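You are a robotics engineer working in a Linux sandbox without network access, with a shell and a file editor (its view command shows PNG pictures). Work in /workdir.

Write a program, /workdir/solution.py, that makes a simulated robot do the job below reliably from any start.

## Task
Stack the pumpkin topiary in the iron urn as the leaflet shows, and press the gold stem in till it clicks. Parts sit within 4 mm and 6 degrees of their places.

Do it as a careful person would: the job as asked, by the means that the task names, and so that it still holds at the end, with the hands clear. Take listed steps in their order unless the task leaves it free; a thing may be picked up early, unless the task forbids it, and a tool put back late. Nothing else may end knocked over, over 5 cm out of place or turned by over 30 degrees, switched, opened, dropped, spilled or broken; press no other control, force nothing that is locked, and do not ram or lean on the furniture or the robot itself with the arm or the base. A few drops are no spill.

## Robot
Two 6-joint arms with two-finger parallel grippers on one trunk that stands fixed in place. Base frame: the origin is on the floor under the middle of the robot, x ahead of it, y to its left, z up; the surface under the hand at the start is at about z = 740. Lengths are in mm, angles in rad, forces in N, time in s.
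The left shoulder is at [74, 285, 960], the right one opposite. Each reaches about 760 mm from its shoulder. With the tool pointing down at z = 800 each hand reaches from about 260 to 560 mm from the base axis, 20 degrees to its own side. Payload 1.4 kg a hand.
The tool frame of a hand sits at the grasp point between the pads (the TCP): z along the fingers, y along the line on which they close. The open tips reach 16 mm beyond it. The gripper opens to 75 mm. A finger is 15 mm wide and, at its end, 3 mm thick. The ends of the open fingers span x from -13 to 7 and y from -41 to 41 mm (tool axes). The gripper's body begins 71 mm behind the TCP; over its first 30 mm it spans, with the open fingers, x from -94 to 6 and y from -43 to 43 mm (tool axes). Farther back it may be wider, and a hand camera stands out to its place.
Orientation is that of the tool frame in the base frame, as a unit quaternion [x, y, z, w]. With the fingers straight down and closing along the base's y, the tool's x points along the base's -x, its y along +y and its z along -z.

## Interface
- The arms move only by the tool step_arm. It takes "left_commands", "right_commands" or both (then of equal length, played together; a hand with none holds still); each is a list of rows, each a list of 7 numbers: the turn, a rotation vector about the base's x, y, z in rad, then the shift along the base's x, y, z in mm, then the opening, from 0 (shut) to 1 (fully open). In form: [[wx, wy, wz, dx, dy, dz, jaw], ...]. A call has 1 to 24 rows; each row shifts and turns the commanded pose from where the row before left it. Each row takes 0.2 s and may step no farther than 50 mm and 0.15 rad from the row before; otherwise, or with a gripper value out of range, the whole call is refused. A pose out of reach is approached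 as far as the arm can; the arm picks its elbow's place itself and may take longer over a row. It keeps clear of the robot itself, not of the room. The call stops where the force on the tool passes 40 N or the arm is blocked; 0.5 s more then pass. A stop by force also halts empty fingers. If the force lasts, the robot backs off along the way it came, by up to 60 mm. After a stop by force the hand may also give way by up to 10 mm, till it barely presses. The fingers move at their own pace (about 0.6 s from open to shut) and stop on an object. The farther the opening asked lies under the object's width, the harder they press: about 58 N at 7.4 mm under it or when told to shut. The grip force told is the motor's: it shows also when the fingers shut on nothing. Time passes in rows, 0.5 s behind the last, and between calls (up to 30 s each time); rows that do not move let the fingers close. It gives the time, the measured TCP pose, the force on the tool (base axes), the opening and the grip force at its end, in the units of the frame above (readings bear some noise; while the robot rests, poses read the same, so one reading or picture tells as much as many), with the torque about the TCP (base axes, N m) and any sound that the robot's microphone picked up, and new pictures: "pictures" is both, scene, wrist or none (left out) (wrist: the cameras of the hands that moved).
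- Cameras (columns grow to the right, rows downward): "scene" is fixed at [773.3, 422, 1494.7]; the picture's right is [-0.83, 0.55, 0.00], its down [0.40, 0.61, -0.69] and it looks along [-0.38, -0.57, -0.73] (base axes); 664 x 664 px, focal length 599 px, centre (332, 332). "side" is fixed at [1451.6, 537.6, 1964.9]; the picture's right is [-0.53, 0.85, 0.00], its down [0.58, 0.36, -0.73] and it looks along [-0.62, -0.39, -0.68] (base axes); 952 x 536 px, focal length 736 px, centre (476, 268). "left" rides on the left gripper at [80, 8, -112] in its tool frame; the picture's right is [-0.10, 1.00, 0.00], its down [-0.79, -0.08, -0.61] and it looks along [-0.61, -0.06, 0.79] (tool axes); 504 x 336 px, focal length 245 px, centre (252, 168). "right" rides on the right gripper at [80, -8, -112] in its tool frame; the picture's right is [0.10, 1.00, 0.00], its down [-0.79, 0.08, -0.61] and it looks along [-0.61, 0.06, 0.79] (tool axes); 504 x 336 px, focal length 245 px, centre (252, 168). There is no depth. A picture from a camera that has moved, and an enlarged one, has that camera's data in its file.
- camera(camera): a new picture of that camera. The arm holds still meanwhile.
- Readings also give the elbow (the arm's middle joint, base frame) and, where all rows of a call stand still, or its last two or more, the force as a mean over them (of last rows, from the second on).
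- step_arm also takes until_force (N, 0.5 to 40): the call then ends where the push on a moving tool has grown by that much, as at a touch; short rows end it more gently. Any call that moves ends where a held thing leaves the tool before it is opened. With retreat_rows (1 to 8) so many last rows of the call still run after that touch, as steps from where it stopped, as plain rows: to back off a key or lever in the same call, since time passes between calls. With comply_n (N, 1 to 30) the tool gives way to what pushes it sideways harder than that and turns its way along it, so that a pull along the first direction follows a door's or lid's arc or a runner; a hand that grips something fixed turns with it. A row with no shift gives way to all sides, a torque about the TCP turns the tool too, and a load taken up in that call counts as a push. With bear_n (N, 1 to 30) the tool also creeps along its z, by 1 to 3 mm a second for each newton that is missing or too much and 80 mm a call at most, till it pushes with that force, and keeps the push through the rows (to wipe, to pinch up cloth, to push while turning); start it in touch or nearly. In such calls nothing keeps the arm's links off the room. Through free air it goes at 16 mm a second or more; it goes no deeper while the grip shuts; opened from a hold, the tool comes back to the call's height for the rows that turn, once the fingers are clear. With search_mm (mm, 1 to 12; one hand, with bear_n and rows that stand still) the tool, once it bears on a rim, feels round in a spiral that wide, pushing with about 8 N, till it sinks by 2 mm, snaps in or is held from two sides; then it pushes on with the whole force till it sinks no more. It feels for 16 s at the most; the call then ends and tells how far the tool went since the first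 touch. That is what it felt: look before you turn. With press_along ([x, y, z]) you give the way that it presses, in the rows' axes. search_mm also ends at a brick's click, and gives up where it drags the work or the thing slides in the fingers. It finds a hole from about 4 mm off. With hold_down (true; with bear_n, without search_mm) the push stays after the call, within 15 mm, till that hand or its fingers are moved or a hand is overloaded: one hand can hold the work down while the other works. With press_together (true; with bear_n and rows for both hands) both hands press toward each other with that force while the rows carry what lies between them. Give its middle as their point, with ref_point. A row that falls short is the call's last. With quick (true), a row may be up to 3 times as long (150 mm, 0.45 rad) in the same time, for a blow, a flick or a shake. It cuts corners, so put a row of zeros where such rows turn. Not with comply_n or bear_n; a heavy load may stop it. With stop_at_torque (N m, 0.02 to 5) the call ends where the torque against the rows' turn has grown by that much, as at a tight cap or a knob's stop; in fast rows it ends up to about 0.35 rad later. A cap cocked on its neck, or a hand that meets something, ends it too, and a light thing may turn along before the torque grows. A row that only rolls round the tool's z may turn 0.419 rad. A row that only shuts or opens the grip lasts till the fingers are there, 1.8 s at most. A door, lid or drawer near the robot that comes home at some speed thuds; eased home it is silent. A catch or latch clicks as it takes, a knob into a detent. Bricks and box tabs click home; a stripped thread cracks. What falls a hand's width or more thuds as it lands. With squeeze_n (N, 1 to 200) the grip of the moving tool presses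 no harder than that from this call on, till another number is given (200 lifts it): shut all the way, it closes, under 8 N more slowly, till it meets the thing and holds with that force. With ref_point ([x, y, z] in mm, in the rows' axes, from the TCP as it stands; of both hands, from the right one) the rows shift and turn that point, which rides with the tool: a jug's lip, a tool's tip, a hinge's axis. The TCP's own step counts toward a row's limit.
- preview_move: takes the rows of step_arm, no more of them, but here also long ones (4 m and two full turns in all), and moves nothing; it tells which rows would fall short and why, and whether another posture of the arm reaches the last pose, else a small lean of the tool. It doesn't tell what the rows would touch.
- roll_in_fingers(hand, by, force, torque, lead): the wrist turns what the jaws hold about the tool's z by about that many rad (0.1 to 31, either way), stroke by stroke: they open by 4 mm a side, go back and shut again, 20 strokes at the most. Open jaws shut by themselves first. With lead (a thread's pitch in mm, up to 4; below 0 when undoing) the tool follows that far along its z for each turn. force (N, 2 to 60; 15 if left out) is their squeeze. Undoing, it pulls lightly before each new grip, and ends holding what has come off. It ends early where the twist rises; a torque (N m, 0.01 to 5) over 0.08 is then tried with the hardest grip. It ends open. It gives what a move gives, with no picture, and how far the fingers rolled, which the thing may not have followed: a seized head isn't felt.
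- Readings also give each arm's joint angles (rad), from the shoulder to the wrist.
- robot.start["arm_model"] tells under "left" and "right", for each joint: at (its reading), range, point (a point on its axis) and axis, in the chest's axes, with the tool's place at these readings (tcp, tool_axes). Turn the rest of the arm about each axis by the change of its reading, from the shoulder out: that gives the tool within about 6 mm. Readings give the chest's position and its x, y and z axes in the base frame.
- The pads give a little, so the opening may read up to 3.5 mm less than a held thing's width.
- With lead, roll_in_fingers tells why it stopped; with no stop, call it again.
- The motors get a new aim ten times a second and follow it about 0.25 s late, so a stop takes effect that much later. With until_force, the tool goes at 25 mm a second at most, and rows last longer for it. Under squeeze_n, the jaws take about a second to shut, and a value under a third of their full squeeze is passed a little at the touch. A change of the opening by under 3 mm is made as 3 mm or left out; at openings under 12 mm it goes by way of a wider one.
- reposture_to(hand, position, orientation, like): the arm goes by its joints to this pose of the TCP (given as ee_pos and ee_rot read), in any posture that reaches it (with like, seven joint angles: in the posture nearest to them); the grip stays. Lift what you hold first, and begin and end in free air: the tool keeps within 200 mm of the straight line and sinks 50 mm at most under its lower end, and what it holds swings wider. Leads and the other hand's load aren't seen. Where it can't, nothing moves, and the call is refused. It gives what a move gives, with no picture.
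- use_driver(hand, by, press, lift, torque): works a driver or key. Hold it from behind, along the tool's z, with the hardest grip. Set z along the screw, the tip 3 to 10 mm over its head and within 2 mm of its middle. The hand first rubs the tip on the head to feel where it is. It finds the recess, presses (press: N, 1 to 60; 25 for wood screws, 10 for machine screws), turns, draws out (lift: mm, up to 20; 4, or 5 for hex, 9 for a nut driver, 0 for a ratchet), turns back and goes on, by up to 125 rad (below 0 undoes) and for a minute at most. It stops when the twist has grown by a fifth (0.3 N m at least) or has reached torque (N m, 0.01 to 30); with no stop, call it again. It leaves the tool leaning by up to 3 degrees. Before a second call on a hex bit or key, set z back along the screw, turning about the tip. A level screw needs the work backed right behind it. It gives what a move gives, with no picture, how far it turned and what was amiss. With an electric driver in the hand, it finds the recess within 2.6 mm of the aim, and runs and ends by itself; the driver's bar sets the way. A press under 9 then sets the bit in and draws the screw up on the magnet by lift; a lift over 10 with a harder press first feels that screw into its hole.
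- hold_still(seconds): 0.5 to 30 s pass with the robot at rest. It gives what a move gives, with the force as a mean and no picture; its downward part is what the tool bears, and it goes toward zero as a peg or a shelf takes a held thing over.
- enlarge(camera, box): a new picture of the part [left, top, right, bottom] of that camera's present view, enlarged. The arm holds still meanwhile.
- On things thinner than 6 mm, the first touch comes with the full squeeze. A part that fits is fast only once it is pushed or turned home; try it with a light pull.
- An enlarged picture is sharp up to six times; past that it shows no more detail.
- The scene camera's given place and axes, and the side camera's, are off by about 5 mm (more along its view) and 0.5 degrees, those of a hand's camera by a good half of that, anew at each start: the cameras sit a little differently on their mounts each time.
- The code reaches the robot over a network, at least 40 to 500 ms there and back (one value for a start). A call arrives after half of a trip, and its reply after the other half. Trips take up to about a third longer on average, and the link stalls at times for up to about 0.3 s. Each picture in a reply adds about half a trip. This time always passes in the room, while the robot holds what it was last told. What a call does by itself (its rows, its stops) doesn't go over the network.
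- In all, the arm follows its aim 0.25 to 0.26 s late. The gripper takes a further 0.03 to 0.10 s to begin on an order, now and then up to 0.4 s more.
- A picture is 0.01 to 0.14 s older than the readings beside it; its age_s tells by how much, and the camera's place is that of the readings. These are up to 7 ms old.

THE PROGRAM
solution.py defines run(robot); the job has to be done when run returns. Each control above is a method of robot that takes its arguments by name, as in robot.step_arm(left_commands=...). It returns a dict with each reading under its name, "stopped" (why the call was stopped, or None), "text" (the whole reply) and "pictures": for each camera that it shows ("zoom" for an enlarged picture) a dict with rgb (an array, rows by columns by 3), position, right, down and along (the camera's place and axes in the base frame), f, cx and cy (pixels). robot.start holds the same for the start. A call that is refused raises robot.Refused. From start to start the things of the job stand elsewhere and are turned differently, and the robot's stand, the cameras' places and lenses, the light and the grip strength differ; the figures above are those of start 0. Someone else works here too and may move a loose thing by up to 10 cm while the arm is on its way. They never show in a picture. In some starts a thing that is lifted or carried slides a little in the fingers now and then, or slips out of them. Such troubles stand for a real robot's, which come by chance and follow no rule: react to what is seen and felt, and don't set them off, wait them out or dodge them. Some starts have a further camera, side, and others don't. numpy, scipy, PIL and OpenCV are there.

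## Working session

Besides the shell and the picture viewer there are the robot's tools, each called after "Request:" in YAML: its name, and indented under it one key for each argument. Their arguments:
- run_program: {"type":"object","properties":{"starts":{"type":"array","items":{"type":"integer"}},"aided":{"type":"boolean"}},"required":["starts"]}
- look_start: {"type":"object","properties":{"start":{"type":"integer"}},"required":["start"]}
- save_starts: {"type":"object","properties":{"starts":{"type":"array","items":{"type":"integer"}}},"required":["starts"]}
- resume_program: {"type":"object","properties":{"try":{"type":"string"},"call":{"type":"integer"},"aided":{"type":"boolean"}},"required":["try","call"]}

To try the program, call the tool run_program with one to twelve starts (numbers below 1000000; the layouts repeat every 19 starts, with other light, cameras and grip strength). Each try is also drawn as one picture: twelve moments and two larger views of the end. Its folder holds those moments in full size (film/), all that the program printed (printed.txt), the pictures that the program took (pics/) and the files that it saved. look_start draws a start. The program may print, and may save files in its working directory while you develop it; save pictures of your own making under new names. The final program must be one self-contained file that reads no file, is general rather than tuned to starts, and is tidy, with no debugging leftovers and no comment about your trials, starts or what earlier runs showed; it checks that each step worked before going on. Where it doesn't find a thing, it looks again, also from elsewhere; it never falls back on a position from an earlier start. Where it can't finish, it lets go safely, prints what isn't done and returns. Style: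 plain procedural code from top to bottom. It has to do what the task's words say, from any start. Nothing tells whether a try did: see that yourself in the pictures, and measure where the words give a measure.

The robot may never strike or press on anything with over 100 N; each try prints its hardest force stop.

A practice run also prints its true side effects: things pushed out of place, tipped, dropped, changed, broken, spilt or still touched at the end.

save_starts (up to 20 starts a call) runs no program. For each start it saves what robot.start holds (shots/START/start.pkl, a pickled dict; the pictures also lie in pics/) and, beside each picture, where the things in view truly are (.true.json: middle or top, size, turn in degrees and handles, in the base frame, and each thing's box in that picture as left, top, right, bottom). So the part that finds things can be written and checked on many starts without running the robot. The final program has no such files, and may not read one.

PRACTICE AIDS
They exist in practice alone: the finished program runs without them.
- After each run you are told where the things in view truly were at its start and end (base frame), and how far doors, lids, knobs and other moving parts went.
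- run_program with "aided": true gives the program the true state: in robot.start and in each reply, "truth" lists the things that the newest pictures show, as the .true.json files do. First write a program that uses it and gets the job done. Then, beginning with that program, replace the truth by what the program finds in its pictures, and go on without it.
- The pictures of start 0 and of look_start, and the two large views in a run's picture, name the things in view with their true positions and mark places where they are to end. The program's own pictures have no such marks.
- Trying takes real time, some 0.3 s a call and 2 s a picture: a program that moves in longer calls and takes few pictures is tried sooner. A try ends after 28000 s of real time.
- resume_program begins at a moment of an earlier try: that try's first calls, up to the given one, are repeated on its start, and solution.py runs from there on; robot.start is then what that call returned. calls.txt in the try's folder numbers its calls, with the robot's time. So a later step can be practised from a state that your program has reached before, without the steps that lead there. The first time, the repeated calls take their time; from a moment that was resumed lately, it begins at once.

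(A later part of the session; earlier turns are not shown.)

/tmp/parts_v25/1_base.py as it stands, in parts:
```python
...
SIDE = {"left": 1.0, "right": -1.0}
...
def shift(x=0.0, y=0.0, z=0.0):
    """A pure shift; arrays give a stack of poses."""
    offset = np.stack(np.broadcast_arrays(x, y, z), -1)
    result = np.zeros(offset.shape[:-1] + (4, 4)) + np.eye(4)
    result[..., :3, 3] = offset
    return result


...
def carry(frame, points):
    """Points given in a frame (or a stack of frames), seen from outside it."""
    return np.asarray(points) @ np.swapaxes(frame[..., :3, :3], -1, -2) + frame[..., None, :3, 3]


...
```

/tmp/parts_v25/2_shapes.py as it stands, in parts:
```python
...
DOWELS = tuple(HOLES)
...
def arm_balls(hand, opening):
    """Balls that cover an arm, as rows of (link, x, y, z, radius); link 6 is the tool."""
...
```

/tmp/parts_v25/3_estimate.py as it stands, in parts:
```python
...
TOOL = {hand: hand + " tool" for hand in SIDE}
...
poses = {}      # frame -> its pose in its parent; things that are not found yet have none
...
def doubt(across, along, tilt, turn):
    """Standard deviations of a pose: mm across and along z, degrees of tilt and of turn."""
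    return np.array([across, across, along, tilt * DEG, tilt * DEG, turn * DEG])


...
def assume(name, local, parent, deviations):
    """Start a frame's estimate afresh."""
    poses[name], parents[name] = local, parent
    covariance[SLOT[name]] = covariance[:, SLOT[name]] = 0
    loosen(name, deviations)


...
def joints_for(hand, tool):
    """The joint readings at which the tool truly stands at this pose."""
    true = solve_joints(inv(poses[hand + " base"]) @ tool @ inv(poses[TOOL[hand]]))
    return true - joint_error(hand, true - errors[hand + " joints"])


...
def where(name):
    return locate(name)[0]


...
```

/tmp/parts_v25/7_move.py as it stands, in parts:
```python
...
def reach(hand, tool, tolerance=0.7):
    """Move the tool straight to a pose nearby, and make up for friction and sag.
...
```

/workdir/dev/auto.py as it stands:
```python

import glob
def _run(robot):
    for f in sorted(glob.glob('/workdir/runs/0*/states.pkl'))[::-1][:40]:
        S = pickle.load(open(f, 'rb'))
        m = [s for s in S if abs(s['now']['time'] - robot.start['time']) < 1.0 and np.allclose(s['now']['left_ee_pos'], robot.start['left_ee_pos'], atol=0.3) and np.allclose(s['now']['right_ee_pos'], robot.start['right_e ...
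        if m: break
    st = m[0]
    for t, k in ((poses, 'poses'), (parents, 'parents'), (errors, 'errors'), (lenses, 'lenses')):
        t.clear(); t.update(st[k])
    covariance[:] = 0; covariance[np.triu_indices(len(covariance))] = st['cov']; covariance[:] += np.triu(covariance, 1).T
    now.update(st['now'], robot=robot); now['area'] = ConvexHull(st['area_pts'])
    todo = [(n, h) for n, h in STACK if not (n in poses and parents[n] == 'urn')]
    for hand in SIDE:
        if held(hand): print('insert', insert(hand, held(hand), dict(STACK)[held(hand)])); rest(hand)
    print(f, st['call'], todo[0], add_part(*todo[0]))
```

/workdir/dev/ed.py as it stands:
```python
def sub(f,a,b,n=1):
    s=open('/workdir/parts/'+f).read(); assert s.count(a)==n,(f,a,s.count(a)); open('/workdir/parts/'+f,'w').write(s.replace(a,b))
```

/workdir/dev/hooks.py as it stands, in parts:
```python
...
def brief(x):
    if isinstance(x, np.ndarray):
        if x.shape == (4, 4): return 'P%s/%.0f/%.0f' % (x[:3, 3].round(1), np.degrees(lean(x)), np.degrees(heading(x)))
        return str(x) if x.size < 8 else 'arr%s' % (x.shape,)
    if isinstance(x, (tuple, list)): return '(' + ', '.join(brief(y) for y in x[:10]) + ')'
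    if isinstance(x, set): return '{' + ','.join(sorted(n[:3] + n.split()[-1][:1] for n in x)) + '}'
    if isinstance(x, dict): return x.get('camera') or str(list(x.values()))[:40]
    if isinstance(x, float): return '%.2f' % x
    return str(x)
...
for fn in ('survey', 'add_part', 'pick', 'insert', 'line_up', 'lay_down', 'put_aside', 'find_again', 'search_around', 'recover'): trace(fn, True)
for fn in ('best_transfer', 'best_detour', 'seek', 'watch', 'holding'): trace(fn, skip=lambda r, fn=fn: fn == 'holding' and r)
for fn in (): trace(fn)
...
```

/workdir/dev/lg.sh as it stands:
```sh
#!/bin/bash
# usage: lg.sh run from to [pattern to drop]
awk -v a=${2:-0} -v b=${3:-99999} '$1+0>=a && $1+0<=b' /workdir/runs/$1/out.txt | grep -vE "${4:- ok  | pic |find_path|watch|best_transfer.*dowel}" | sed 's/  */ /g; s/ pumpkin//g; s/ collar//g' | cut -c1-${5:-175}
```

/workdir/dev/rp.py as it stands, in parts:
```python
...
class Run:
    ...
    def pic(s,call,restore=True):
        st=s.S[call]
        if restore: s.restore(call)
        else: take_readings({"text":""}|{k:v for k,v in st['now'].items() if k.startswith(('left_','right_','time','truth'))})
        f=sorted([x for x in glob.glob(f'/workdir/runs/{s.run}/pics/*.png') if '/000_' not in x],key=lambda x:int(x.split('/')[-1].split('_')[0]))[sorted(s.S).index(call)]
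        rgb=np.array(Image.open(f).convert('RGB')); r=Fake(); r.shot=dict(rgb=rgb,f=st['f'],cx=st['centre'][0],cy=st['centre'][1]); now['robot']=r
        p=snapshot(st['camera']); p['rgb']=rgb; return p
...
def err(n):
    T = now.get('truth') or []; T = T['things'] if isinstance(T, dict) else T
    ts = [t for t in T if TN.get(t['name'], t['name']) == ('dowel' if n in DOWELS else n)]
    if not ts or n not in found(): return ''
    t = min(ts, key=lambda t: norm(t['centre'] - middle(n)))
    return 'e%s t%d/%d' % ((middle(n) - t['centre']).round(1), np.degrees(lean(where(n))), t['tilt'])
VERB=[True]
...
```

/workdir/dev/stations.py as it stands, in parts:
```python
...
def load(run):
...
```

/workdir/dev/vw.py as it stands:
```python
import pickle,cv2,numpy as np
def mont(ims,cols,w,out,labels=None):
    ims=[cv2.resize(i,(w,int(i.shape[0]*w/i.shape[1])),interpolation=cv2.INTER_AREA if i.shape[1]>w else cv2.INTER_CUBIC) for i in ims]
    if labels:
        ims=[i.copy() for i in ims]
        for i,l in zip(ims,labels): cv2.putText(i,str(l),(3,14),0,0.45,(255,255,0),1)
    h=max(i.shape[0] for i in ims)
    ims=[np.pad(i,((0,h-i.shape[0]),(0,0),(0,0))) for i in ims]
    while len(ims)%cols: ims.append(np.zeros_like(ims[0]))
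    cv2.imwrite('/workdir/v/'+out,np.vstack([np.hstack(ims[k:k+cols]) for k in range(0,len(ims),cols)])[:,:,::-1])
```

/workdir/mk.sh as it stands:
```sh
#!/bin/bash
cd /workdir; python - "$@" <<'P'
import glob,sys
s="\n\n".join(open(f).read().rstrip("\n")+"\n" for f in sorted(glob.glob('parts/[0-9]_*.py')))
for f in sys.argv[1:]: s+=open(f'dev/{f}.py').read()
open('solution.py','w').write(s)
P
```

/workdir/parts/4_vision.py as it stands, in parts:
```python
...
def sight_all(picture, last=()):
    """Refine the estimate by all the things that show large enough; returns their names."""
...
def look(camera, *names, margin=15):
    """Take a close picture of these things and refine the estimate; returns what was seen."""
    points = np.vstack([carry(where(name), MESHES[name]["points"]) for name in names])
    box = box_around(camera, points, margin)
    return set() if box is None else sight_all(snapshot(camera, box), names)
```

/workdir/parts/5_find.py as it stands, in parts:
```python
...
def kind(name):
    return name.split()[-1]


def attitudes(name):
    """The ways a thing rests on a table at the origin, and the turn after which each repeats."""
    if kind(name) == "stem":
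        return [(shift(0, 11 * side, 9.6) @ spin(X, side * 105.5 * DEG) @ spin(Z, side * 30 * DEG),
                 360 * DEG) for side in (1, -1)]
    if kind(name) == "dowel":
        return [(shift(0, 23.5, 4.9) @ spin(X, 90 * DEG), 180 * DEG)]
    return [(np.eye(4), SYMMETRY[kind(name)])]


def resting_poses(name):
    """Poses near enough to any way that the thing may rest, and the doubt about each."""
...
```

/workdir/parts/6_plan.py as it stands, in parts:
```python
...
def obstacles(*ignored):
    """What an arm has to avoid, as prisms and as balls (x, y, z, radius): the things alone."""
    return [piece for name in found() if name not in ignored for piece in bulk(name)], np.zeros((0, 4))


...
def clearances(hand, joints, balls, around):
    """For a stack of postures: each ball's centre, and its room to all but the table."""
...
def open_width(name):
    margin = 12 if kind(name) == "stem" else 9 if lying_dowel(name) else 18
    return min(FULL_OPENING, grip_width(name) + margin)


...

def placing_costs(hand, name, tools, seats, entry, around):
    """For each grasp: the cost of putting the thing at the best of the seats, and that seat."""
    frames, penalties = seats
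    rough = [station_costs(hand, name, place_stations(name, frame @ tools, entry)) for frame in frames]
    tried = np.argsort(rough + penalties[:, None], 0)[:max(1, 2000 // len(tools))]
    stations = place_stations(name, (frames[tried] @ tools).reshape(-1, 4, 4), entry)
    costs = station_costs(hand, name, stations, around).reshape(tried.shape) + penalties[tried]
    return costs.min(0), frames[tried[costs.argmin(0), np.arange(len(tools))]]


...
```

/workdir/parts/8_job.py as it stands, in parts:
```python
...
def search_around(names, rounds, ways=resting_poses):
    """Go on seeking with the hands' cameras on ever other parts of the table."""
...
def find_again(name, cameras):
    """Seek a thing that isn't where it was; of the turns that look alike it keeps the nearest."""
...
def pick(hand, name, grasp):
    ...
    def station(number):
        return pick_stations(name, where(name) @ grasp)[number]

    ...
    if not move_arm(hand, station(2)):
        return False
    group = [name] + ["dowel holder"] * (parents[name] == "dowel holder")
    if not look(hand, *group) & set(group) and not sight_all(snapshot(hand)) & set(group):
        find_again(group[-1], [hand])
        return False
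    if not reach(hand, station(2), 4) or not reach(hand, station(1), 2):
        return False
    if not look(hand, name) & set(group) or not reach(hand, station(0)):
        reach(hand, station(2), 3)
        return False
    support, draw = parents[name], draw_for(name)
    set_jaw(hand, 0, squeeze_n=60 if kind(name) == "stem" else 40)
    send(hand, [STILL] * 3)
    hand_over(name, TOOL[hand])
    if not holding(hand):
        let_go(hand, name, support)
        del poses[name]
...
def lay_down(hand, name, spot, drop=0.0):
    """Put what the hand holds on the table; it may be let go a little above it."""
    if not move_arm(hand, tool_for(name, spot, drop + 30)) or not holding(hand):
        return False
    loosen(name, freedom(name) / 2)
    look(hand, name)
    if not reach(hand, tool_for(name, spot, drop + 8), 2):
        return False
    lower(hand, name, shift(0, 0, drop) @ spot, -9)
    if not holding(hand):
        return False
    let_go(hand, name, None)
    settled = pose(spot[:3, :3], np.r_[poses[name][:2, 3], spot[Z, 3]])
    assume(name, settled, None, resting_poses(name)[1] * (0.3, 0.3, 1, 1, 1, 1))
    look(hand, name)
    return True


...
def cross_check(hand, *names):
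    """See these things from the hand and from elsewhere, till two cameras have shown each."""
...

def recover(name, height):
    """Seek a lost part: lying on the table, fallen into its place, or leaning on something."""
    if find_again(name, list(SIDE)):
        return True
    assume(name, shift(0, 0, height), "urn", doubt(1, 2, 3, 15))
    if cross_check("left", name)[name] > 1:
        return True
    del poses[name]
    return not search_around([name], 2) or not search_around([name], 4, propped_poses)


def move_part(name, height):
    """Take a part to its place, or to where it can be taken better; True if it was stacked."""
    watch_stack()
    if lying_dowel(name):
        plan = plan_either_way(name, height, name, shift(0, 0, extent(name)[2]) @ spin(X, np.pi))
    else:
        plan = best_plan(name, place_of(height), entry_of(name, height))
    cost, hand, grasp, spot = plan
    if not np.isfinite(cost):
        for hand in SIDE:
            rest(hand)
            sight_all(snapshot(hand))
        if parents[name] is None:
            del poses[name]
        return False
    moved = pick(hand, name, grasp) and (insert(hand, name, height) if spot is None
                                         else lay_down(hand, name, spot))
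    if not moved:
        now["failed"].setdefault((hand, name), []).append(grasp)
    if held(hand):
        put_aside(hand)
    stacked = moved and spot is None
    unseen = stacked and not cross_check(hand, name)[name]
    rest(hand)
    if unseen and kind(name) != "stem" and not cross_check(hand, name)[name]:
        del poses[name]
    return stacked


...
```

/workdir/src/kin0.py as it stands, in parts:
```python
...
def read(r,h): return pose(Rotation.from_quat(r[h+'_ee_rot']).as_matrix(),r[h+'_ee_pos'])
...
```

```bash
cd /workdir && dev/lg.sh 026_start83 0 999 " ok  | pic |find_path|watch|reach|travel|set_jaw|NO  (urn|red|yel|bro|whi|gre|ora|dowel h|stem|gold)" 140 | head -70
```

```text
 0.0 NOSIDE
 419.9 > add_part third dowel 205.50
 419.9 > recover third dowel 205.50
 419.9 > find_again third dowel (left, right)
 419.9 - seek left third dowel <function resting_poses at 0x7f6550233ec0> = False 
 419.9 - seek right third dowel <function resting_poses at 0x7f6550233ec0> = False 
 419.9 - seek scene third dowel <function resting_poses at 0x7f6550233ec0> = False 
 419.9 - seek side third dowel <function resting_poses at 0x7f6550233ec0> = True 
 419.9 < find_again = True [3.3s]
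 419.9 < recover = True [3.3s]
 419.9 - best_transfer third dowel (arr(18, 4, 4), arr(18,)) 18.50 = (inf, None, None, None) 
 419.9 - best_detour third dowel (arr(18, 4, 4), arr(18,)) 18.50 = (inf, None, None, None) [5.8s]
 419.9 - best_transfer third dowel (arr(186, 4, 4), arr(186,)) 18.50 = (inf, None, None, None) 
 419.9 - best_detour third dowel (arr(186, 4, 4), arr(186,)) 18.50 = (inf, None, None, None) [15.0s]
 419.9 - best_transfer third dowel (arr(18, 4, 4), arr(18,)) 18.50 = (2.02, left, P[ -0. -10.8 40.2]/125/-90, None) 
 419.9 > pick left third dowel P[ -0. -10.8 40.2]/125/-90
 461.3 NO third dowel + sup 0.10 col 0.32 sur 2.1 sh 0.90 e[14. -7.9 -9.1] t90/65
 461.3 NO third dowel + sup 0.19 col 0.27 sur 0.9 sh 0.91 e[14. -7.9 -9.1] t90/65
 461.3 > find_again third dowel (left)
 461.3 - seek left third dowel <function resting_poses at 0x7f6550233ec0> = True 
 461.3 < find_again = True 
 461.3 < pick = False 
 471.5 - best_transfer third dowel (arr(18, 4, 4), arr(18,)) 18.50 = (inf, None, None, None) 
 471.5 - best_detour third dowel (arr(18, 4, 4), arr(18,)) 18.50 = (inf, None, None, None) [6.4s]
 471.5 - best_transfer third dowel (arr(186, 4, 4), arr(186,)) 18.50 = (inf, None, None, None) 
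 471.5 - best_detour third dowel (arr(186, 4, 4), arr(186,)) 18.50 = (inf, None, None, None) [16.5s]
 471.5 - best_transfer third dowel (arr(18, 4, 4), arr(18,)) 18.50 = (inf, None, None, None) 
 471.5 - best_detour third dowel (arr(18, 4, 4), arr(18,)) 18.50 = (inf, None, None, None) [7.3s]
 471.5 - best_transfer third dowel (arr(186, 4, 4), arr(186,)) 18.50 = (inf, None, None, None) 
 471.5 - best_detour third dowel (arr(186, 4, 4), arr(186,)) 18.50 = (inf, None, None, None) [16.4s]
 506.4 > recover third dowel 205.50
 506.4 > find_again third dowel (left, right)
 506.4 - seek left third dowel <function resting_poses at 0x7f6550233ec0> = False 
 506.4 - seek right third dowel <function resting_poses at 0x7f6550233ec0> = False 
 506.4 - seek scene third dowel <function resting_poses at 0x7f6550233ec0> = False 
 506.4 - seek side third dowel <function resting_poses at 0x7f6550233ec0> = True 
 506.4 < find_again = True [3.8s]
 506.4 < recover = True [3.8s]
 506.4 - best_transfer third dowel (arr(18, 4, 4), arr(18,)) 18.50 = (inf, None, None, None) 
 506.4 - best_detour third dowel (arr(18, 4, 4), arr(18,)) 18.50 = (inf, None, None, None) [6.3s]
 506.4 - best_transfer third dowel (arr(186, 4, 4), arr(186,)) 18.50 = (inf, None, None, None) 
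 506.4 - best_detour third dowel (arr(186, 4, 4), arr(186,)) 18.50 = (inf, None, None, None) [15.9s]
 506.4 - best_transfer third dowel (arr(18, 4, 4), arr(18,)) 18.50 = (2.58, left, P[ -0. -10.8 40.2]/125/-90, None) 
 506.4 - best_detour third dowel (arr(18, 4, 4), arr(18,)) 18.50 = (5.51, left, P[ -2.1 -13.2 40.7]/95/-99, P[435.6 351.4 744.9]/90/-94) [6.
 506.4 > pick left third dowel P[ -0. -10.8 40.2]/125/-90
 556.4 NO third dowel + sup 0.10 col 0.30 sur 1.4 sh 0.92 e[14. -7.7 -9.1] t89/65
 556.4 NO third dowel + sup 0.22 col 0.25 sur 0.8 sh 0.93 e[14. -7.7 -9.1] t89/65
 556.4 > find_again third dowel (left)
 556.4 - seek left third dowel <function resting_poses at 0x7f6550233ec0> = True 
 556.4 < find_again = True 
 556.4 < pick = False 
 566.4 - best_transfer third dowel (arr(18, 4, 4), arr(18,)) 18.50 = (inf, None, None, None) 
 566.4 - best_detour third dowel (arr(18, 4, 4), arr(18,)) 18.50 = (inf, None, None, None) [6.4s]
 566.4 - best_transfer third dowel (arr(186, 4, 4), arr(186,)) 18.50 = (inf, None, None, None) 
 566.4 - best_detour third dowel (arr(186, 4, 4), arr(186,)) 18.50 = (inf, None, None, None) [15.2s]
 566.4 - best_transfer third dowel (arr(18, 4, 4), arr(18,)) 18.50 = (inf, None, None, None) 
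 566.4 - best_detour third dowel (arr(18, 4, 4), arr(18,)) 18.50 = (inf, None, None, None) [5.5s]
 566.4 - best_transfer third dowel (arr(186, 4, 4), arr(186,)) 18.50 = (inf, None, None, None) 
 566.4 - best_detour third dowel (arr(186, 4, 4), arr(186,)) 18.50 = (inf, None, None, None) [14.8s]
 600.9 > recover third dowel 205.50
 600.9 > find_again third dowel (left, right)
 600.9 - seek left third dowel <function resting_poses at 0x7f6550233ec0> = False 
 600.9 - seek right third dowel <function resting_poses at 0x7f6550233ec0> = False 
 600.9 - seek scene third dowel <function resting_poses at 0x7f6550233ec0> = False 
 600.9 - seek side third dowel <function resting_poses at 0x7f6550233ec0> = False 
 600.9 > find_in_holder third dowel
 600.9 NO third dowel + sup 0.13 col 0.97 sur 5.0 sh 0.68 
 600.9 - cross_check left third dowel = [0] 
 600.9 NO third dowel + sup 0.05 col 0.30 sur 0.2 sh 0.67 
 600.9 NO third dowel + sup 0.07 col 0.52 sur 6.9 sh 0.83 
```

```bash
cd /workdir && cat > /tmp/e1.py <<'E'
exec(open('dev/ed.py').read())
sub('5_find.py','''    if kind(name) == "stem":
        return rests, doubt(15, 0.7, 6, 10)
''','''    if small:
        return rests, doubt(15, 5, 12, 10) if name in DOWELS else doubt(15, 0.7, 6, 10)
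''')
sub('8_job.py','''resting_poses(name)[1] * (0.3, 0.3, 1, 1, 1, 1))''','''np.minimum(resting_poses(name)[1], doubt(4.5, 0.7, 6, 10)))''')
s=open('parts/8_job.py').read()
a=s.index('def recover('); b=s.index('def move_part(')
s=s[:a]+'''def recover(name, height):
    """Seek a lost part: lying on the table, fallen into its place, or leaning on something."""
    if not find_again(name, list(SIDE)):
        assume(name, shift(0, 0, height), "urn", doubt(1, 2, 3, 15))
        if cross_check("left", name)[name] > 1:
            return True
        del poses[name]
        if search_around([name], 2) and search_around([name], 4, propped_poses):
            return False
    for camera in lenses:
        look(camera, name, margin=30)
    return True


'''+s[b:]
open('parts/8_job.py','w').write(s)
E
python /tmp/e1.py; sed -i "s/    return str(x)$/    return getattr(x, '__name__', str(x))/" dev/hooks.py; ./mk.sh hooks auto
```

```text
(no output)
```

Request:
resume_program:
  try: "025_start83"
  call: 313
  aided: true

```text
start 83: the program ran to its end; ended at 738 s after 143 calls; force stops 0; side effects: none; picture: runs/027_start83/film.png
truly, at the start (base frame, mm): iron topiary urn middle [469.0, 87.0, 789.0], turned 150.0 degrees; dowel middle [390.0, -115.0, 769.0], turned -73.0 degrees; red leaf collar middle [593.0, 408.0, 747.0], turned 56.0 degrees; large orange stacking pumpkin middle [577.0, -284.0, 766.0], turned -99.0 degrees; dowel middle [406.0, -168.0, 769.0], turned -73.0 degrees; yellow leaf collar middle [392.0, 431.0, 747.0], turned 160.0 degrees; medium white stacking pumpkin middle [326.0, 18.0, 763.0], turned -53.0 degrees; dowel middle [422.0, -220.0, 769.0], turned -73.0 degrees; brown leaf collar middle [386.0, 285.0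, 747.0], turned -35.0 degrees; small green stacking pumpkin middle [269.0, -91.0, 760.0], turned -11.0 degrees; gold stem middle [563.0, -77.0, 748.0], turned 5.0 degrees; stem rest middle [410.0, -330.0, 748.0], turned -90.0 degrees; dowel holder middle [406.0, -168.0, 751.0], turned -73.0 degrees
truly, at the end (base frame, mm): iron topiary urn middle [469.0, 87.0, 789.0], turned 150.0 degrees; dowel middle [468.0, 88.0, 969.0], turned 27.0 degrees; red leaf collar middle [470.0, 88.0, 845.0], turned 30.0 degrees; large orange stacking pumpkin middle [469.0, 88.0, 878.0], turned -64.0 degrees; yellow leaf collar middle [469.0, 87.0, 911.0], turned 150.0 degrees; medium white stacking pumpkin middle [469.0, 88.0, 941.0], turned -29.0 degrees; brown leaf collar middle [386.0, 285.0, 747.0], turned -35.0 degrees; small green stacking pumpkin middle [269.0, -91.0, 760.0], turned -11.0 degrees; gold stem middle [563.0, -77.0, 748.0], turned 5.0 degrees; dowel holder middle [414.0, -175.0, 751.0], turned -73.0 degrees; stem rest middle [410.0, -330.0, 748.0], turned -90.0 degrees
/workdir/runs/026_start83/states.pkl 1 ('third dowel', 205.5) True
```

```bash
cd /workdir && dev/lg.sh 027_start83 0 999 " ok  | pic |find_path|watch|reach|set_jaw|best_.*inf|step|NO  (urn|red|yel|bro|whi|gre|ora|dowel h|stem|gold)" 140 | head -70
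```

```text
 419.9 > add_part third dowel 205.50
 419.9 > recover third dowel 205.50
 419.9 > find_again third dowel (left, right)
 419.9 - seek left third dowel resting_poses = False 
 419.9 - seek right third dowel resting_poses = False 
 419.9 - seek scene third dowel resting_poses = False 
 419.9 - seek side third dowel resting_poses = True 
 419.9 < find_again = True [3.1s]
 419.9 < recover = True [3.6s]
 419.9 - best_transfer third dowel (arr(18, 4, 4), arr(18,)) 18.50 = (4.36, right, P[-0. -6.8 37.1]/130/90, None) 
 419.9 - best_detour third dowel (arr(18, 4, 4), arr(18,)) 18.50 = (5.35, left, P[ 3.9 -11.9 44.1]/110/-72, P[567.4 298.8 744.9]/90/-2) [6.5
 419.9 - best_transfer third dowel (arr(186, 4, 4), arr(186,)) 18.50 = (4.36, right, P[-0. -6.8 37.1]/130/90, None) 
 419.9 > pick right third dowel P[-0. -6.8 37.1]/130/90
 464.7 - travel right [ 0.74 0.59 2.17 -0.56 -0.01 0.06] = True tcp [416.3 16.3 795.1] F [-0.7, -1.2, 0.4] open 19.8 
 464.7 NO third dowel + sup 0.20 col 0.48 sur 4.8 sh 1.00 e[ 9.4 1.2 -1.9] t103/65
 474.9 < pick = False 
 479.0 - travel right [ 0.43 -0.63 2.64 -0.07 0.42 1.02] = True tcp [ 346. -132.9 1021.1] F [0.3, -0.3, -0.2] open 19.8 
 479.0 - best_transfer third dowel (arr(18, 4, 4), arr(18,)) 18.50 = (4.48, left, P[ 2.5 -7.7 41.7]/105/-72, None) 
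 479.0 - best_detour third dowel (arr(18, 4, 4), arr(18,)) 18.50 = (4.26, right, P[ 3.7 -11.4 45.3]/120/108, P[460.9 -43.3 744.9]/90/-145) [
 479.0 - best_transfer third dowel (arr(186, 4, 4), arr(186,)) 18.50 = (4.48, left, P[ 2.5 -7.7 41.7]/105/-72, None) 
 479.0 > pick right third dowel P[ 3.7 -11.4 45.3]/120/108
 512.9 - travel right [ 0.77 0.53 2.14 -0.37 -0.01 0.42] = True tcp [408.8 5.8 799.9] F [-0.2, -0.7, 0.0] open 19.8 
 526.0 < pick = True 
 526.0 > lay_down right third dowel P[460.9 -43.3 744.9]/90/-145
 526.0 !! 45 stopped in row 8 (right hand): the held thing left the tool; the commanded pose is now the measured one ['stopped in row 8 (rig
 528.5 - travel right [0.41 1.01 1.11 1.12 0.48 1.91] = False tcp [436.9 -21.2 797.2] F [-1.9, -0.1, 0.7] open 0.4 
 528.5 < lay_down = False 
 528.5 > put_aside right
 530.0 - holding right = False 
 530.0 - holding right = False 
 530.0 - holding right = False 
 530.0 - holding right = False 
 530.0 - holding right = False 
 530.0 - holding right = False 
 530.0 - holding right = False 
 531.9 < put_aside = None 
 536.1 - travel right [ 0.4 -0.7 2.64 0.01 0.43 0.84] = True tcp [ 330.3 -141. 1015.5] F [0.6, 0.0, 0.1] open 75.1 
 536.1 > recover third dowel 205.50
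 536.1 > find_again third dowel (left, right)
 536.1 - seek left third dowel resting_poses = True 
 536.1 < find_again = True 
 536.1 < recover = True 
 570.6 - travel left [ 0.25 -0.7 2.49 0.47 -0.91 -1.15] = True tcp [ 335.5 259. 1024.2] F [0.3, 0.7, 0.4] open 75.1 
 573.3 - travel right [ 0.39 -0.87 2.63 0.21 0.41 0.44] = True tcp [ 289.7 -150.8 1013.6] F [0.6, 0.6, -0.3] open 75.1 
 573.3 > recover third dowel 205.50
 573.3 > find_again third dowel (left, right)
 573.3 - seek left third dowel resting_poses = True 
 573.3 < find_again = True 
 573.3 < recover = True 
 573.3 - best_transfer third dowel (arr(18, 4, 4), arr(18,)) 18.50 = (3.08, right, P[ 0. 12.5 44.1]/110/90, None) 
 573.3 - best_detour third dowel (arr(18, 4, 4), arr(18,)) 18.50 = (3.37, right, P[-1.9 12.3 37.3]/115/-81, P[ 534.7 -190.2 744.9]/90/3) [6.
 573.3 - best_detour third dowel (arr(18, 4, 4), arr(18,)) 18.50 = (4.69, right, P[ -1.9 -12.3 26.7]/65/81, P[ 548.4 -239.6 744.9]/90/-5) [6
 573.3 > pick right third dowel P[ 0. 12.5 44.1]/110/90
 600.7 - travel right [ 0.39 0.71 1.7 0.59 0.32 -2.01] = True tcp [451.1 -50.5 809. ] F [-0.4, -0.5, -0.5] open 20.5 
 604.8 < pick = False 
 614.5 - travel right [ 0.56 -0.68 2.69 -0.11 0.24 0.94] = True tcp [ 332.3 -123.7 1009.9] F [2.1, -0.4, 0.9] open 20.5 
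 614.5 - best_transfer third dowel (arr(18, 4, 4), arr(18,)) 18.50 = (4.23, right, P[ 0. 11.3 39.3]/125/-90, None) 
 614.5 - best_detour third dowel (arr(18, 4, 4), arr(18,)) 18.50 = (3.79, right, P[ 0. 12.9 43.1]/110/-90, P[ 536.1 -216.8 744.9]/90/1) [5.8
 614.5 - best_detour third dowel (arr(18, 4, 4), arr(18,)) 18.50 = (3.45, right, P[ -0. -11.9 25.7]/60/90, P[ 330.2 -211.7 744.9]/90/-104) [
 614.5 > pick right third dowel P[ -0. -11.9 25.7]/60/90
 631.0 - travel right [0.55 0.71 1.61 0.46 0.38 0.92] = True tcp [453.4 -34.7 803.2] F [1.0, 0.6, 0.3] open 20.5 
 646.2 < pick = True 
 646.2 > lay_down right third dowel P[ 330.2 -211.7 744.9]/90/-104
 651.9 - travel right [ 0.42 0.24 2.47 0.04 -0.39 -0.5 ] = True tcp [ 356.9 -215. 790.6] F [0.8, -0.2, -0.2] open 8.5 
 654.7 > lower right third dowel P[ 330.2 -211.7 744.9]/90/-104 -9
 659.1 < lower = None off [ 0.9 0.3 0.8 -0.1 -0.2 0.2] 
 663.7 < lay_down = True 
 669.7 - travel right [ 0.42 -0.68 2.59 0.06 0.41 0.78] = True tcp [ 331.6 -138.3 1021. ] F [0.8, 0.6, -0.1] open 18.7 
 669.7 - best_transfer third dowel (arr(18, 4, 4), arr(18,)) 18.50 = (1.93, right, P[ -0. -13.4 33.7]/95/-90, None) 
 669.7 - best_transfer third dowel (arr(18, 4, 4), arr(18,)) 18.50 = (4.75, left, P[ 0. 11.3 39.3]/125/-90, None) 
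```

```bash
cd /workdir && cat > dev/moved.py <<'E'
import sys,pickle,numpy as np
S=pickle.load(open(f'/workdir/runs/{sys.argv[1]}/states.pkl','rb')); last=None
for st in S:
    T=st['now'].get('truth') or []; T=T['things'] if isinstance(T,dict) else T
    for t in T:
        if sys.argv[2] in t['name']:
            c=np.array(t['centre'])
            if last is None or np.abs(c-last).max()>1: print(st['call'],st['now']['time'],c,'prev seen',lt if last is not None else '')
            last=c; lt=st['now']['time']
E
python dev/moved.py 027_start83 holder; dev/lg.sh 027_start83 598 740 " ok  | pic |find_path|watch|best_|step|NO  (urn|red|yel|bro|whi|gre|ora|stem|gold)" 140 | head -50
```

```text
1 419.9 [ 403. -166.  751.] prev seen 
33 512.9 [ 414. -175.  751.] prev seen 470.1
 600.7 - travel right [ 0.39 0.71 1.7 0.59 0.32 -2.01] = True tcp [451.1 -50.5 809. ] F [-0.4, -0.5, -0.5] open 20.5 
 602.4 - reach right P[450.1 -53.6 803.6]/159/84 4 = True miss [-0.1 0.7 5.2 0.2 -1. 0.1] 
 603.9 !! 69 None ['right hand out of reach, approached as far as the arm can: row 1 (row 1: joint 6 at its end (1 is at the shoulder); shor
 604.8 - reach right P[451.4 -44.9 777.3]/159/84 2 = False miss [-0. 1.2 -5.3 -0.2 0.9 -0.8] 
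 604.8 < pick = False 
 614.5 - travel right [ 0.56 -0.68 2.69 -0.11 0.24 0.94] = True tcp [ 332.3 -123.7 1009.9] F [2.1, -0.4, 0.9] open 20.5 
 614.5 > pick right third dowel P[ -0. -11.9 25.7]/60/90
 614.5 - set_jaw right 18.80 = None tcp [ 332.3 -123.7 1009.9] F [2.1, -0.4, 0.9] open 20.5 
 631.0 - travel right [0.55 0.71 1.61 0.46 0.38 0.92] = True tcp [453.4 -34.7 803.2] F [1.0, 0.6, 0.3] open 20.5 
 631.0 - reach right P[452.8 -35.5 801.6]/151/-96 4 = True miss [-0.6 -0.9 -1.3 -2.6 -1.2 -0.6] 
 634.1 - reach right P[455.2 -24. 776.6]/151/-96 2 = True miss [ 1.2 0.4 0.3 -0. -0.1 0. ] 
 639.6 - reach right P[453.5 -23.3 757.2]/151/-95 = True miss [-0.7 -0.6 0.1 -0.1 0.3 -0.1] 
 641.7 - set_jaw right 0 = None tcp [453. -22.9 756.9] F [0.7, -0.9, 0.9] open 8.5 
 646.2 - reach right P[450.5 -34.2 801.9]/151/-95 3 = True miss [ 1.8 2. 1.7 0.4 -0.5 -0.2] 
 646.2 < pick = True 
 646.2 > lay_down right third dowel P[ 330.2 -211.7 744.9]/90/-104
 651.9 - travel right [ 0.42 0.24 2.47 0.04 -0.39 -0.5 ] = True tcp [ 356.9 -215. 790.6] F [0.8, -0.2, -0.2] open 8.5 
 654.7 - reach right P[ 357. -217.6 763.9]/150/167 2 = True miss [ 0.5 0.3 0.2 -0.1 0. 0.1] 
 654.7 > lower right third dowel P[ 330.2 -211.7 744.9]/90/-104 -9
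 659.1 < lower = None off [ 0.9 0.3 0.8 -0.1 -0.2 0.2] 
 660.8 - set_jaw right 18.80 = None tcp [ 357.2 -219.9 757.1] F [-3.6, -0.5, 9.7] open 18.4 
 663.7 - reach right P[ 345.6 -215.9 801.8]/149/168 3 = True miss [ 0.3 -1.1 -0.3 -0.5 0.1 0.1] 
 663.7 < lay_down = True 
 669.7 - travel right [ 0.42 -0.68 2.59 0.06 0.41 0.78] = True tcp [ 331.6 -138.3 1021. ] F [0.8, 0.6, -0.1] open 18.7 
 669.7 > pick right third dowel P[ -0. -13.4 33.7]/95/-90
 669.7 - set_jaw right 18.80 = None tcp [ 331.6 -138.3 1021. ] F [0.8, 0.6, -0.1] open 18.7 
 683.4 - travel right [ 0.23 0.61 1.78 0.88 -0.04 -0.39] = True tcp [ 367.2 -214.7 807.7] F [1.1, 1.1, 0.0] open 18.7 
 684.8 - reach right P[ 368.3 -218. 805.9]/174/166 4 = True miss [-0.6 1.7 0.1 0.7 0.2 0.2] 
 686.5 - reach right P[ 365.6 -217.5 778. ]/174/166 2 = True miss [-1.4 0. -1.2 -0.5 -0.1 0. ] 
 688.4 - reach right P[ 365.4 -218. 758.2]/173/166 = True miss [-0. -0.3 -0. 0.4 0.1 0. ] 
 691.0 - set_jaw right 0 = None tcp [ 365.2 -217.1 757.6] F [1.7, -0.2, 0.6] open 8.8 
 695.6 - reach right P[ 367.6 -217.7 805.2]/173/166 3 = True miss [ 0.1 -1. -0.5 0.1 0. -0.1] 
 695.6 < pick = True 
 695.6 > insert right third dowel 205.50
 695.6 > line_up right third dowel 205.50
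 702.9 - travel right [ 0.81 0.33 2.03 -0.7 -0.15 0.05] = True tcp [ 468.5 76. 1016.3] F [-0.6, 0.0, 0.5] open 8.8 
 705.6 - reach right P[ 464.9 79.4 1011.2]/95/-138 2 = True miss [-1. 1. 1.6 0.2 0. 0. ] 
 705.6 - cross_check right third dowel white = [2, 2] 
 709.6 - reach right P[ 466.2 79.1 1002.5]/95/-136 1 = True miss [ 0.4 -0.6 1. -0.1 -0. -0.1] 
 709.6 - cross_check right third dowel white = [3, 2] 
 709.6 < line_up = P[474.6 87.6 945.7]/0/-50 
 716.2 - reach right P[ 465.8 79.5 1001. ]/95/-141 0.60 = True miss [ 0. -0.2 1.1 0.2 -0.2 0. ] 
 716.2 > lower right third dowel P[474.6 87.6 945.7]/0/-50 18.50
 726.3 < lower = None off [-0.6 0.5 -0.3 0.3 0. 0.1] 
 726.3 > centre right third dowel P[474.6 87.6 945.7]/0/-50
 730.5 - reach right P[466.4 78.7 979.8]/95/-141 0.60 = True miss [ 0.2 0.2 1. 0.1 -0.2 0.1] 
 730.5 < centre = None 
 732.2 - set_jaw right 27.80 = None tcp [465.4 78.2 978.3] F [-1.0, -0.3, -0.4] open 27.9 
 734.0 - reach right P[ 448. 61.9 1004.5]/95/-139 3 = True miss [-1.3 -1.3 -0.4 -0.2 0.2 -0.1] 
 734.0 < insert = True 
```

```bash
cd /workdir && dev/lg.sh 027_start83 464 513 "find_path|watch|best_|step| ok  (urn|red|yel|bro|whi|gre|ora|stem|gold)" 140 | head -50
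```

```text
 464.7 - travel right [ 0.74 0.59 2.17 -0.56 -0.01 0.06] = True tcp [416.3 16.3 795.1] F [-0.7, -1.2, 0.4] open 19.8 
 464.7 pic 22 right [188, 50, 330, 145]
 464.7 NO third dowel + sup 0.20 col 0.48 sur 4.8 sh 1.00 e[ 9.4 1.2 -1.9] t103/65
 464.7 pic 23 right None
 464.7 ok third dowel + sup 0.85 col 0.64 sur 11.2 sh 1.00 e[5.6 3.4 2.8] t103/65
 467.6 - reach right P[419.2 15.7 798.7]/127/-123 4 = True miss [ 1. -2.7 0.4 -0.1 0.2 0.3] 
 470.1 - reach right P[429.6 31.9 780.4]/127/-123 2 = True miss [-1.1 -0.7 -0.6 -0.2 0.1 -0.2] 
 470.1 pic 27 right [179, 64, 342, 172]
 470.1 ok third dowel + sup 0.78 col 0.56 sur 2.3 sh 1.00 e[4.7 1.2 2.2] t105/65
 471.9 - reach right P[430.3 28.7 759.1]/124/-122 = False miss [ -4.7 -7.4 -19.6 -1.4 0.9 0.8] 
 474.9 - reach right P[422.3 10.5 796.5]/124/-122 3 = True miss [ 0.6 1.5 0.4 0.1 -0.1 -0.5] 
 474.9 < pick = False 
 479.0 - travel right [ 0.43 -0.63 2.64 -0.07 0.42 1.02] = True tcp [ 346. -132.9 1021.1] F [0.3, -0.3, -0.2] open 19.8 
 479.0 > pick right third dowel P[ 3.7 -11.4 45.3]/120/108
 479.0 - set_jaw right 18.80 = None tcp [ 346. -132.9 1021.1] F [0.3, -0.3, -0.2] open 19.8 
 512.9 - travel right [ 0.77 0.53 2.14 -0.37 -0.01 0.42] = True tcp [408.8 5.8 799.9] F [-0.2, -0.7, 0.0] open 19.8 
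 512.9 pic 33 right [198, 67, 329, 154]
 512.9 ok third dowel sup 0.81 col 0.72 sur 1.9 sh 1.00 e[4. 0.1 2.5] t105/65
 512.9 - reach right P[409.4 8.6 801.8]/132/-107 4 = True miss [ 0.4 2.8 2.1 -0.3 -1.2 -0.7] 
```

```bash
cd /workdir && cat > /tmp/t6.py <<'E'
exec(open('/workdir/dev/rp.py').read())
R=Run('027_start83'); VERB[0]=None; n='third dowel'
p=R.pic(27); sight_all(p,[n])
T=where(TOOL['right']); print(T)
balls=arm_balls('right',19)
for d in (0,5,10,15,20):
    cen,room=clearances('right',joints_for('right',shift(0,0,-d)@T)[None],balls,obstacles(n))
    i=room[0].argsort()[:2]; print(d,room[0][i],balls[i].tolist(),cen[0][i])
print(where('dowel holder')[:3,3],err('dowel holder'),err('urn'))
print(carry(inv(T@shift()),carry(where('dowel holder'),[(x,y,21.6) for x in (-80,80) for y in (-25,25)])))
E
python /tmp/t6.py; sed -n '27,31p' runs/027_start83/calls.txt; ls runs/027_start83/film
```

```text
[[ -0.32  -0.84   0.43 430.72]
 [ -0.5    0.54   0.68  32.64]
 [ -0.8    0.01  -0.59 780.93]
 [  0.     0.     0.     1.  ]]
0 [5.87 6.72] [[6.0, -3.5, -10.9, 13.5, 1.8], [6.0, -41.0, -17.5, -32.0, 9.0]] [[446.53  37.82 775.69]
 [444.69  22.12 832.87]]
5 [2.58 5.88] [[6.0, 88.0, -9.0, -122.0, 15.0], [6.0, -3.5, -10.9, 13.5, 1.8]] [[356.98 -98.8  777.9 ]
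 [446.52  37.82 770.69]]
10 [-1.94  5.88] [[6.0, 88.0, -9.0, -122.0, 15.0], [6.0, -3.5, -10.9, 13.5, 1.8]] [[356.98 -98.8  772.9 ]
 [446.52  37.82 765.68]]
15 [-5.93  5.88] [[6.0, 88.0, -9.0, -122.0, 15.0], [6.0, -3.5, -10.9, 13.5, 1.8]] [[356.98 -98.8  767.9 ]
 [446.52  37.82 760.68]]
20 [-8.39  5.89] [[6.0, 88.0, -9.0, -122.0, 15.0], [6.0, -3.5, -10.9, 13.5, 1.8]] [[356.98 -98.8  762.9 ]
 [446.52  37.82 755.68]]
[ 410.08 -166.27  740.01] e[ 7.1 -0.2 -0.2] t0/0 e[5.9 1.  0.1] t0/0
[[ 140.74 -166.84 -159.35]
 [ 163.34 -134.26 -189.81]
 [  79.44  -45.48  -75.01]
 [ 102.04  -12.89 -105.47]]
27 40.1 s step_arm
28 41.0 s step_arm
29 41.2 s enlarge
30 42.9 s step_arm
31 43.8 s step_arm
00_420s.png
01_421s.png
02_460s.png
03_460s.png
04_513s.png
05_571s.png
06_601s.png
07_633s.png
08_670s.png
09_670s.png
10_706s.png
11_738s.png
```

```bash
cd /workdir && cat > /tmp/e1.py <<'E'
exec(open('dev/ed.py').read())
sub('8_job.py','''    if not look(hand, name) & set(group) or not reach(hand, station(0)):
''','''    if not (look(hand, name) & set(group) and has_room(hand, name, station(0))
            and reach(hand, station(0))):
''')
sub('6_plan.py','''def placing_costs(''','''def has_room(hand, name, tool):
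    """Whether a planned grasp is still free, now that the thing has been seen from nearby."""
    balls = arm_balls(hand, open_width(name))
    return clearances(hand, joints_for(hand, tool)[None], balls, obstacles(name))[1].min() > -2.5


def placing_costs(''')
E
python /tmp/e1.py; sed -i "s/'watch', 'holding'): trace(fn, skip=lambda r, fn=fn: fn == 'holding' and r)/'watch', 'holding', 'has_room'): trace(fn, skip=lambda r, fn=fn: fn in ('holding', 'has_room') and r)/" dev/hooks.py; grep -c has_room dev/hooks.py; sed -i "s#glob.glob('/workdir/runs/0\*/states.pkl'))\[::-1\]\[:40\]#glob.glob('/workdir/runs/0*/states.pkl'))[::-1][:60]#" dev/auto.py; ./mk.sh hooks auto
```

```text
1
```

Request:
resume_program:
  try: "025_start86"
  call: 352
  aided: true

```text
start 86: the program ran to its end; ended at 924 s after 212 calls; force stops 0; side effects: none; picture: runs/028_start86/film.png
truly, at the start (base frame, mm): iron topiary urn middle [570.0, 2.0, 789.0], turned -84.0 degrees; dowel middle [328.0, -206.0, 769.0], turned -74.0 degrees; red leaf collar middle [374.0, 153.0, 747.0], turned -178.0 degrees; large orange stacking pumpkin middle [456.0, -180.0, 766.0], turned -121.0 degrees; dowel middle [343.0, -259.0, 769.0], turned -74.0 degrees; yellow leaf collar middle [651.0, 356.0, 747.0], turned 74.0 degrees; medium white stacking pumpkin middle [413.0, -47.0, 763.0], turned 72.0 degrees; dowel middle [358.0, -312.0, 769.0], turned -74.0 degrees; brown leaf collar middle [365.0, 348.0, 747.0], turned 146.0 degrees; small green stacking pumpkin middle [605.0, -254.0, 760.0], turned -102.0 degrees; gold stem middle [616.0, -162.0, 748.0], turned 170.0 degrees; dowel holder middle [343.0, -259.0, 751.0], turned -74.0 degrees; stem rest middle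 [460.0, -330.0, 748.0], turned -90.0 degrees
truly, at the end (base frame, mm): iron topiary urn middle [570.0, 2.0, 789.0], turned -84.0 degrees; dowel middle [570.0, 2.0, 969.0], turned -133.0 degrees; red leaf collar middle [571.0, 2.0, 845.0], turned 155.0 degrees; large orange stacking pumpkin middle [571.0, 3.0, 878.0], turned -120.0 degrees; dowel middle [570.0, 2.0, 844.0], turned -64.0 degrees; yellow leaf collar middle [569.0, 3.0, 911.0], turned 36.0 degrees; medium white stacking pumpkin middle [570.0, 2.0, 941.0], turned 98.0 degrees; dowel middle [570.0, 2.0, 910.0], turned -19.0 degrees; brown leaf collar middle [365.0, 348.0, 747.0], turned 146.0 degrees; small green stacking pumpkin middle [605.0, -254.0, 760.0], turned -102.0 degrees; gold stem middle [616.0, -162.0, 748.0], turned 170.0 degrees; dowel holder middle [340.0, -264.0, 751.0], turned -73.0 degrees; stem rest middle [460.0, -330.0, 748.0], turned -90.0 degrees
/workdir/runs/025_start86/states.pkl 352 ('third dowel', 205.5) True
```

Request:
resume_program:
  try: "025_start94"
  call: 54
  aided: true

```text
start 94: the program ran to its end; ended at 86 s after 0 calls; force stops 0; side effects: none; picture: runs/029_start94/film.png
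truly, at the start (base frame, mm): iron topiary urn middle [483.0, 184.0, 789.0], turned -82.0 degrees; dowel middle [322.0, 6.0, 769.0], turned -92.0 degrees; red leaf collar middle [421.0, 424.0, 747.0], turned 29.0 degrees; large orange stacking pumpkin middle [547.0, -159.0, 766.0], turned -88.0 degrees; dowel middle [320.0, -49.0, 769.0], turned -92.0 degrees; yellow leaf collar middle [622.0, 548.0, 747.0], turned 57.0 degrees; medium white stacking pumpkin middle [634.0, -149.0, 763.0], turned 100.0 degrees; dowel middle [318.0, -104.0, 769.0], turned -92.0 degrees; brown leaf collar middle [628.0, 152.0, 747.0], turned 144.0 degrees; small green stacking pumpkin middle [571.0, -8.0, 760.0], turned -99.0 degrees; gold stem middle [397.0, 189.0, 748.0], turned 158.0 degrees; stem rest middle [460.0, -180.0, 748.0], turned -90.0 degrees; dowel holder middle [320.0, -49.0, 751.0], turned -92.0 degrees
truly, at the end (base frame, mm): iron topiary urn middle [483.0, 184.0, 789.0], turned -82.0 degrees; dowel middle [321.0, 6.0, 769.0], turned -93.0 degrees; red leaf collar middle [421.0, 424.0, 747.0], turned 29.0 degrees; large orange stacking pumpkin middle [547.0, -159.0, 766.0], turned -88.0 degrees; dowel middle [483.0, 184.0, 843.0], turned -93.0 degrees; yellow leaf collar middle [622.0, 548.0, 747.0], turned 57.0 degrees; medium white stacking pumpkin middle [634.0, -149.0, 763.0], turned 100.0 degrees; dowel middle [316.0, -104.0, 769.0], turned -92.0 degrees; brown leaf collar middle [628.0, 152.0, 747.0], turned 144.0 degrees; small green stacking pumpkin middle [571.0, -8.0, 760.0], turned -99.0 degrees; gold stem middle [397.0, 189.0, 748.0], turned 158.0 degrees; dowel holder middle [319.0, -49.0, 751.0], turned -92.0 degrees; stem rest middle [460.0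, -180.0, 748.0], turned -90.0 degrees
Traceback (most recent call last):
  File "solution.py", line 1946, in run
    try: _run(robot)
         ~~~~^^^^^^^
  File "solution.py", line 1958, in _run
    st = m[0]
         ~^^^
IndexError: list index out of range
```

Request:
resume_program:
  try: "025_start84"
  call: 195
  aided: true

```text
start 84: the program ran to its end; ended at 318 s after 0 calls; force stops 0; side effects: tp dowel2 is still touched; picture: runs/030_start84/film.png
truly, at the start (base frame, mm): iron topiary urn middle [352.0, 31.0, 789.0], turned 104.0 degrees; dowel middle [324.0, -91.0, 769.0], turned -80.0 degrees; red leaf collar middle [390.0, 205.0, 747.0], turned 67.0 degrees; large orange stacking pumpkin middle [619.0, -151.0, 766.0], turned -87.0 degrees; dowel middle [334.0, -145.0, 769.0], turned -80.0 degrees; yellow leaf collar middle [359.0, 467.0, 747.0], turned 40.0 degrees; medium white stacking pumpkin middle [580.0, 88.0, 763.0], turned -176.0 degrees; dowel middle [344.0, -200.0, 769.0], turned -80.0 degrees; brown leaf collar middle [572.0, 295.0, 747.0], turned -98.0 degrees; small green stacking pumpkin middle [531.0, 18.0, 760.0], turned 4.0 degrees; gold stem middle [272.0, -117.0, 748.0], turned 88.0 degrees; dowel holder middle [334.0, -145.0, 751.0], turned -80.0 degrees; stem rest middle [410.0, -230.0, 748.0], turned -90.0 degrees
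truly, at the end (base frame, mm): iron topiary urn middle [352.0, 31.0, 789.0], turned 104.0 degrees; dowel middle [322.0, -92.0, 769.0], turned -81.0 degrees; red leaf collar middle [351.0, 31.0, 845.0], turned 74.0 degrees; large orange stacking pumpkin middle [351.0, 32.0, 878.0], turned -92.0 degrees; dowel middle [352.0, 31.0, 844.0], turned -87.0 degrees; yellow leaf collar middle [359.0, 467.0, 747.0], turned 40.0 degrees; medium white stacking pumpkin middle [580.0, 88.0, 763.0], turned -176.0 degrees; dowel middle [354.0, 34.0, 927.0], turned -66.0 degrees; brown leaf collar middle [572.0, 295.0, 747.0], turned -98.0 degrees; small green stacking pumpkin middle [531.0, 18.0, 760.0], turned 4.0 degrees; gold stem middle [272.0, -117.0, 748.0], turned 88.0 degrees; dowel holder middle [331.0, -146.0, 751.0], turned -81.0 degrees; stem rest middle [410.0, -230.0, 748.0], turned -90.0 degrees
Traceback (most recent call last):
  File "solution.py", line 1946, in run
    try: _run(robot)
         ~~~~^^^^^^^
  File "solution.py", line 1958, in _run
    st = m[0]
         ~^^^
IndexError: list index out of range
```

```bash
cd /workdir && python - <<'E'
s=open('dev/auto.py').read()
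a=s.index("    for f in sorted"); b=s.index("    for t, k in")
s=s[:a]+'''    best = (1e9,)
    for f in sorted(glob.glob('/workdir/runs/0*/states.pkl'))[::-1][:40]:
        for s in pickle.load(open(f, 'rb')):
            d = abs(s['now']['time'] - robot.start['time']) + sum(norm(np.array(s['now'][k]) - robot.start[k]) for k in ('left_ee_pos', 'right_ee_pos'))
            if d < best[0] - 1e-6 and s['call'] > 1: best = d, f, s
    d, f, st = best; print('match', d)
'''+s[b:]
open('dev/auto.py','w').write(s)
E
./mk.sh hooks auto; python dev/sum.py 028 600
```

```text
start86 |thi find_again@412 find_again@448 pick!475 pick!518 pick!564 pick!613 pick!660 pick!706 pick!758 lay_down@812 pick!853
```

Request:
resume_program:
  try: "025_start94"
  call: 54
  aided: true

```text
start 94: the program ran to its end; ended at 95 s after 17 calls; force stops 0; side effects: none; picture: runs/031_start94/film.png
truly, at the start (base frame, mm): iron topiary urn middle [483.0, 184.0, 789.0], turned -82.0 degrees; dowel middle [322.0, 6.0, 769.0], turned -92.0 degrees; red leaf collar middle [421.0, 424.0, 747.0], turned 29.0 degrees; large orange stacking pumpkin middle [547.0, -159.0, 766.0], turned -88.0 degrees; dowel middle [320.0, -49.0, 769.0], turned -92.0 degrees; yellow leaf collar middle [622.0, 548.0, 747.0], turned 57.0 degrees; medium white stacking pumpkin middle [634.0, -149.0, 763.0], turned 100.0 degrees; dowel middle [318.0, -104.0, 769.0], turned -92.0 degrees; brown leaf collar middle [628.0, 152.0, 747.0], turned 144.0 degrees; small green stacking pumpkin middle [571.0, -8.0, 760.0], turned -99.0 degrees; gold stem middle [397.0, 189.0, 748.0], turned 158.0 degrees; stem rest middle [460.0, -180.0, 748.0], turned -90.0 degrees; dowel holder middle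 [320.0, -49.0, 751.0], turned -92.0 degrees
truly, at the end (base frame, mm): iron topiary urn middle [483.0, 184.0, 789.0], turned -82.0 degrees; dowel middle [321.0, 6.0, 769.0], turned -93.0 degrees; red leaf collar middle [421.0, 424.0, 747.0], turned 29.0 degrees; large orange stacking pumpkin middle [547.0, -159.0, 766.0], turned -88.0 degrees; dowel middle [483.0, 184.0, 843.0], turned -93.0 degrees; yellow leaf collar middle [622.0, 548.0, 747.0], turned 57.0 degrees; medium white stacking pumpkin middle [634.0, -149.0, 763.0], turned 100.0 degrees; dowel middle [316.0, -104.0, 769.0], turned -92.0 degrees; brown leaf collar middle [628.0, 152.0, 747.0], turned 144.0 degrees; small green stacking pumpkin middle [571.0, -8.0, 760.0], turned -99.0 degrees; gold stem middle [397.0, 189.0, 748.0], turned 158.0 degrees; dowel holder middle [319.0, -49.0, 751.0], turned -92.0 degrees; stem rest middle [460.0, -180.0, 748.0], turned -90.0 degrees
match 1.1932804516330604
/workdir/runs/025_start94/states.pkl 54 ('middle dowel', 79.5) True
```

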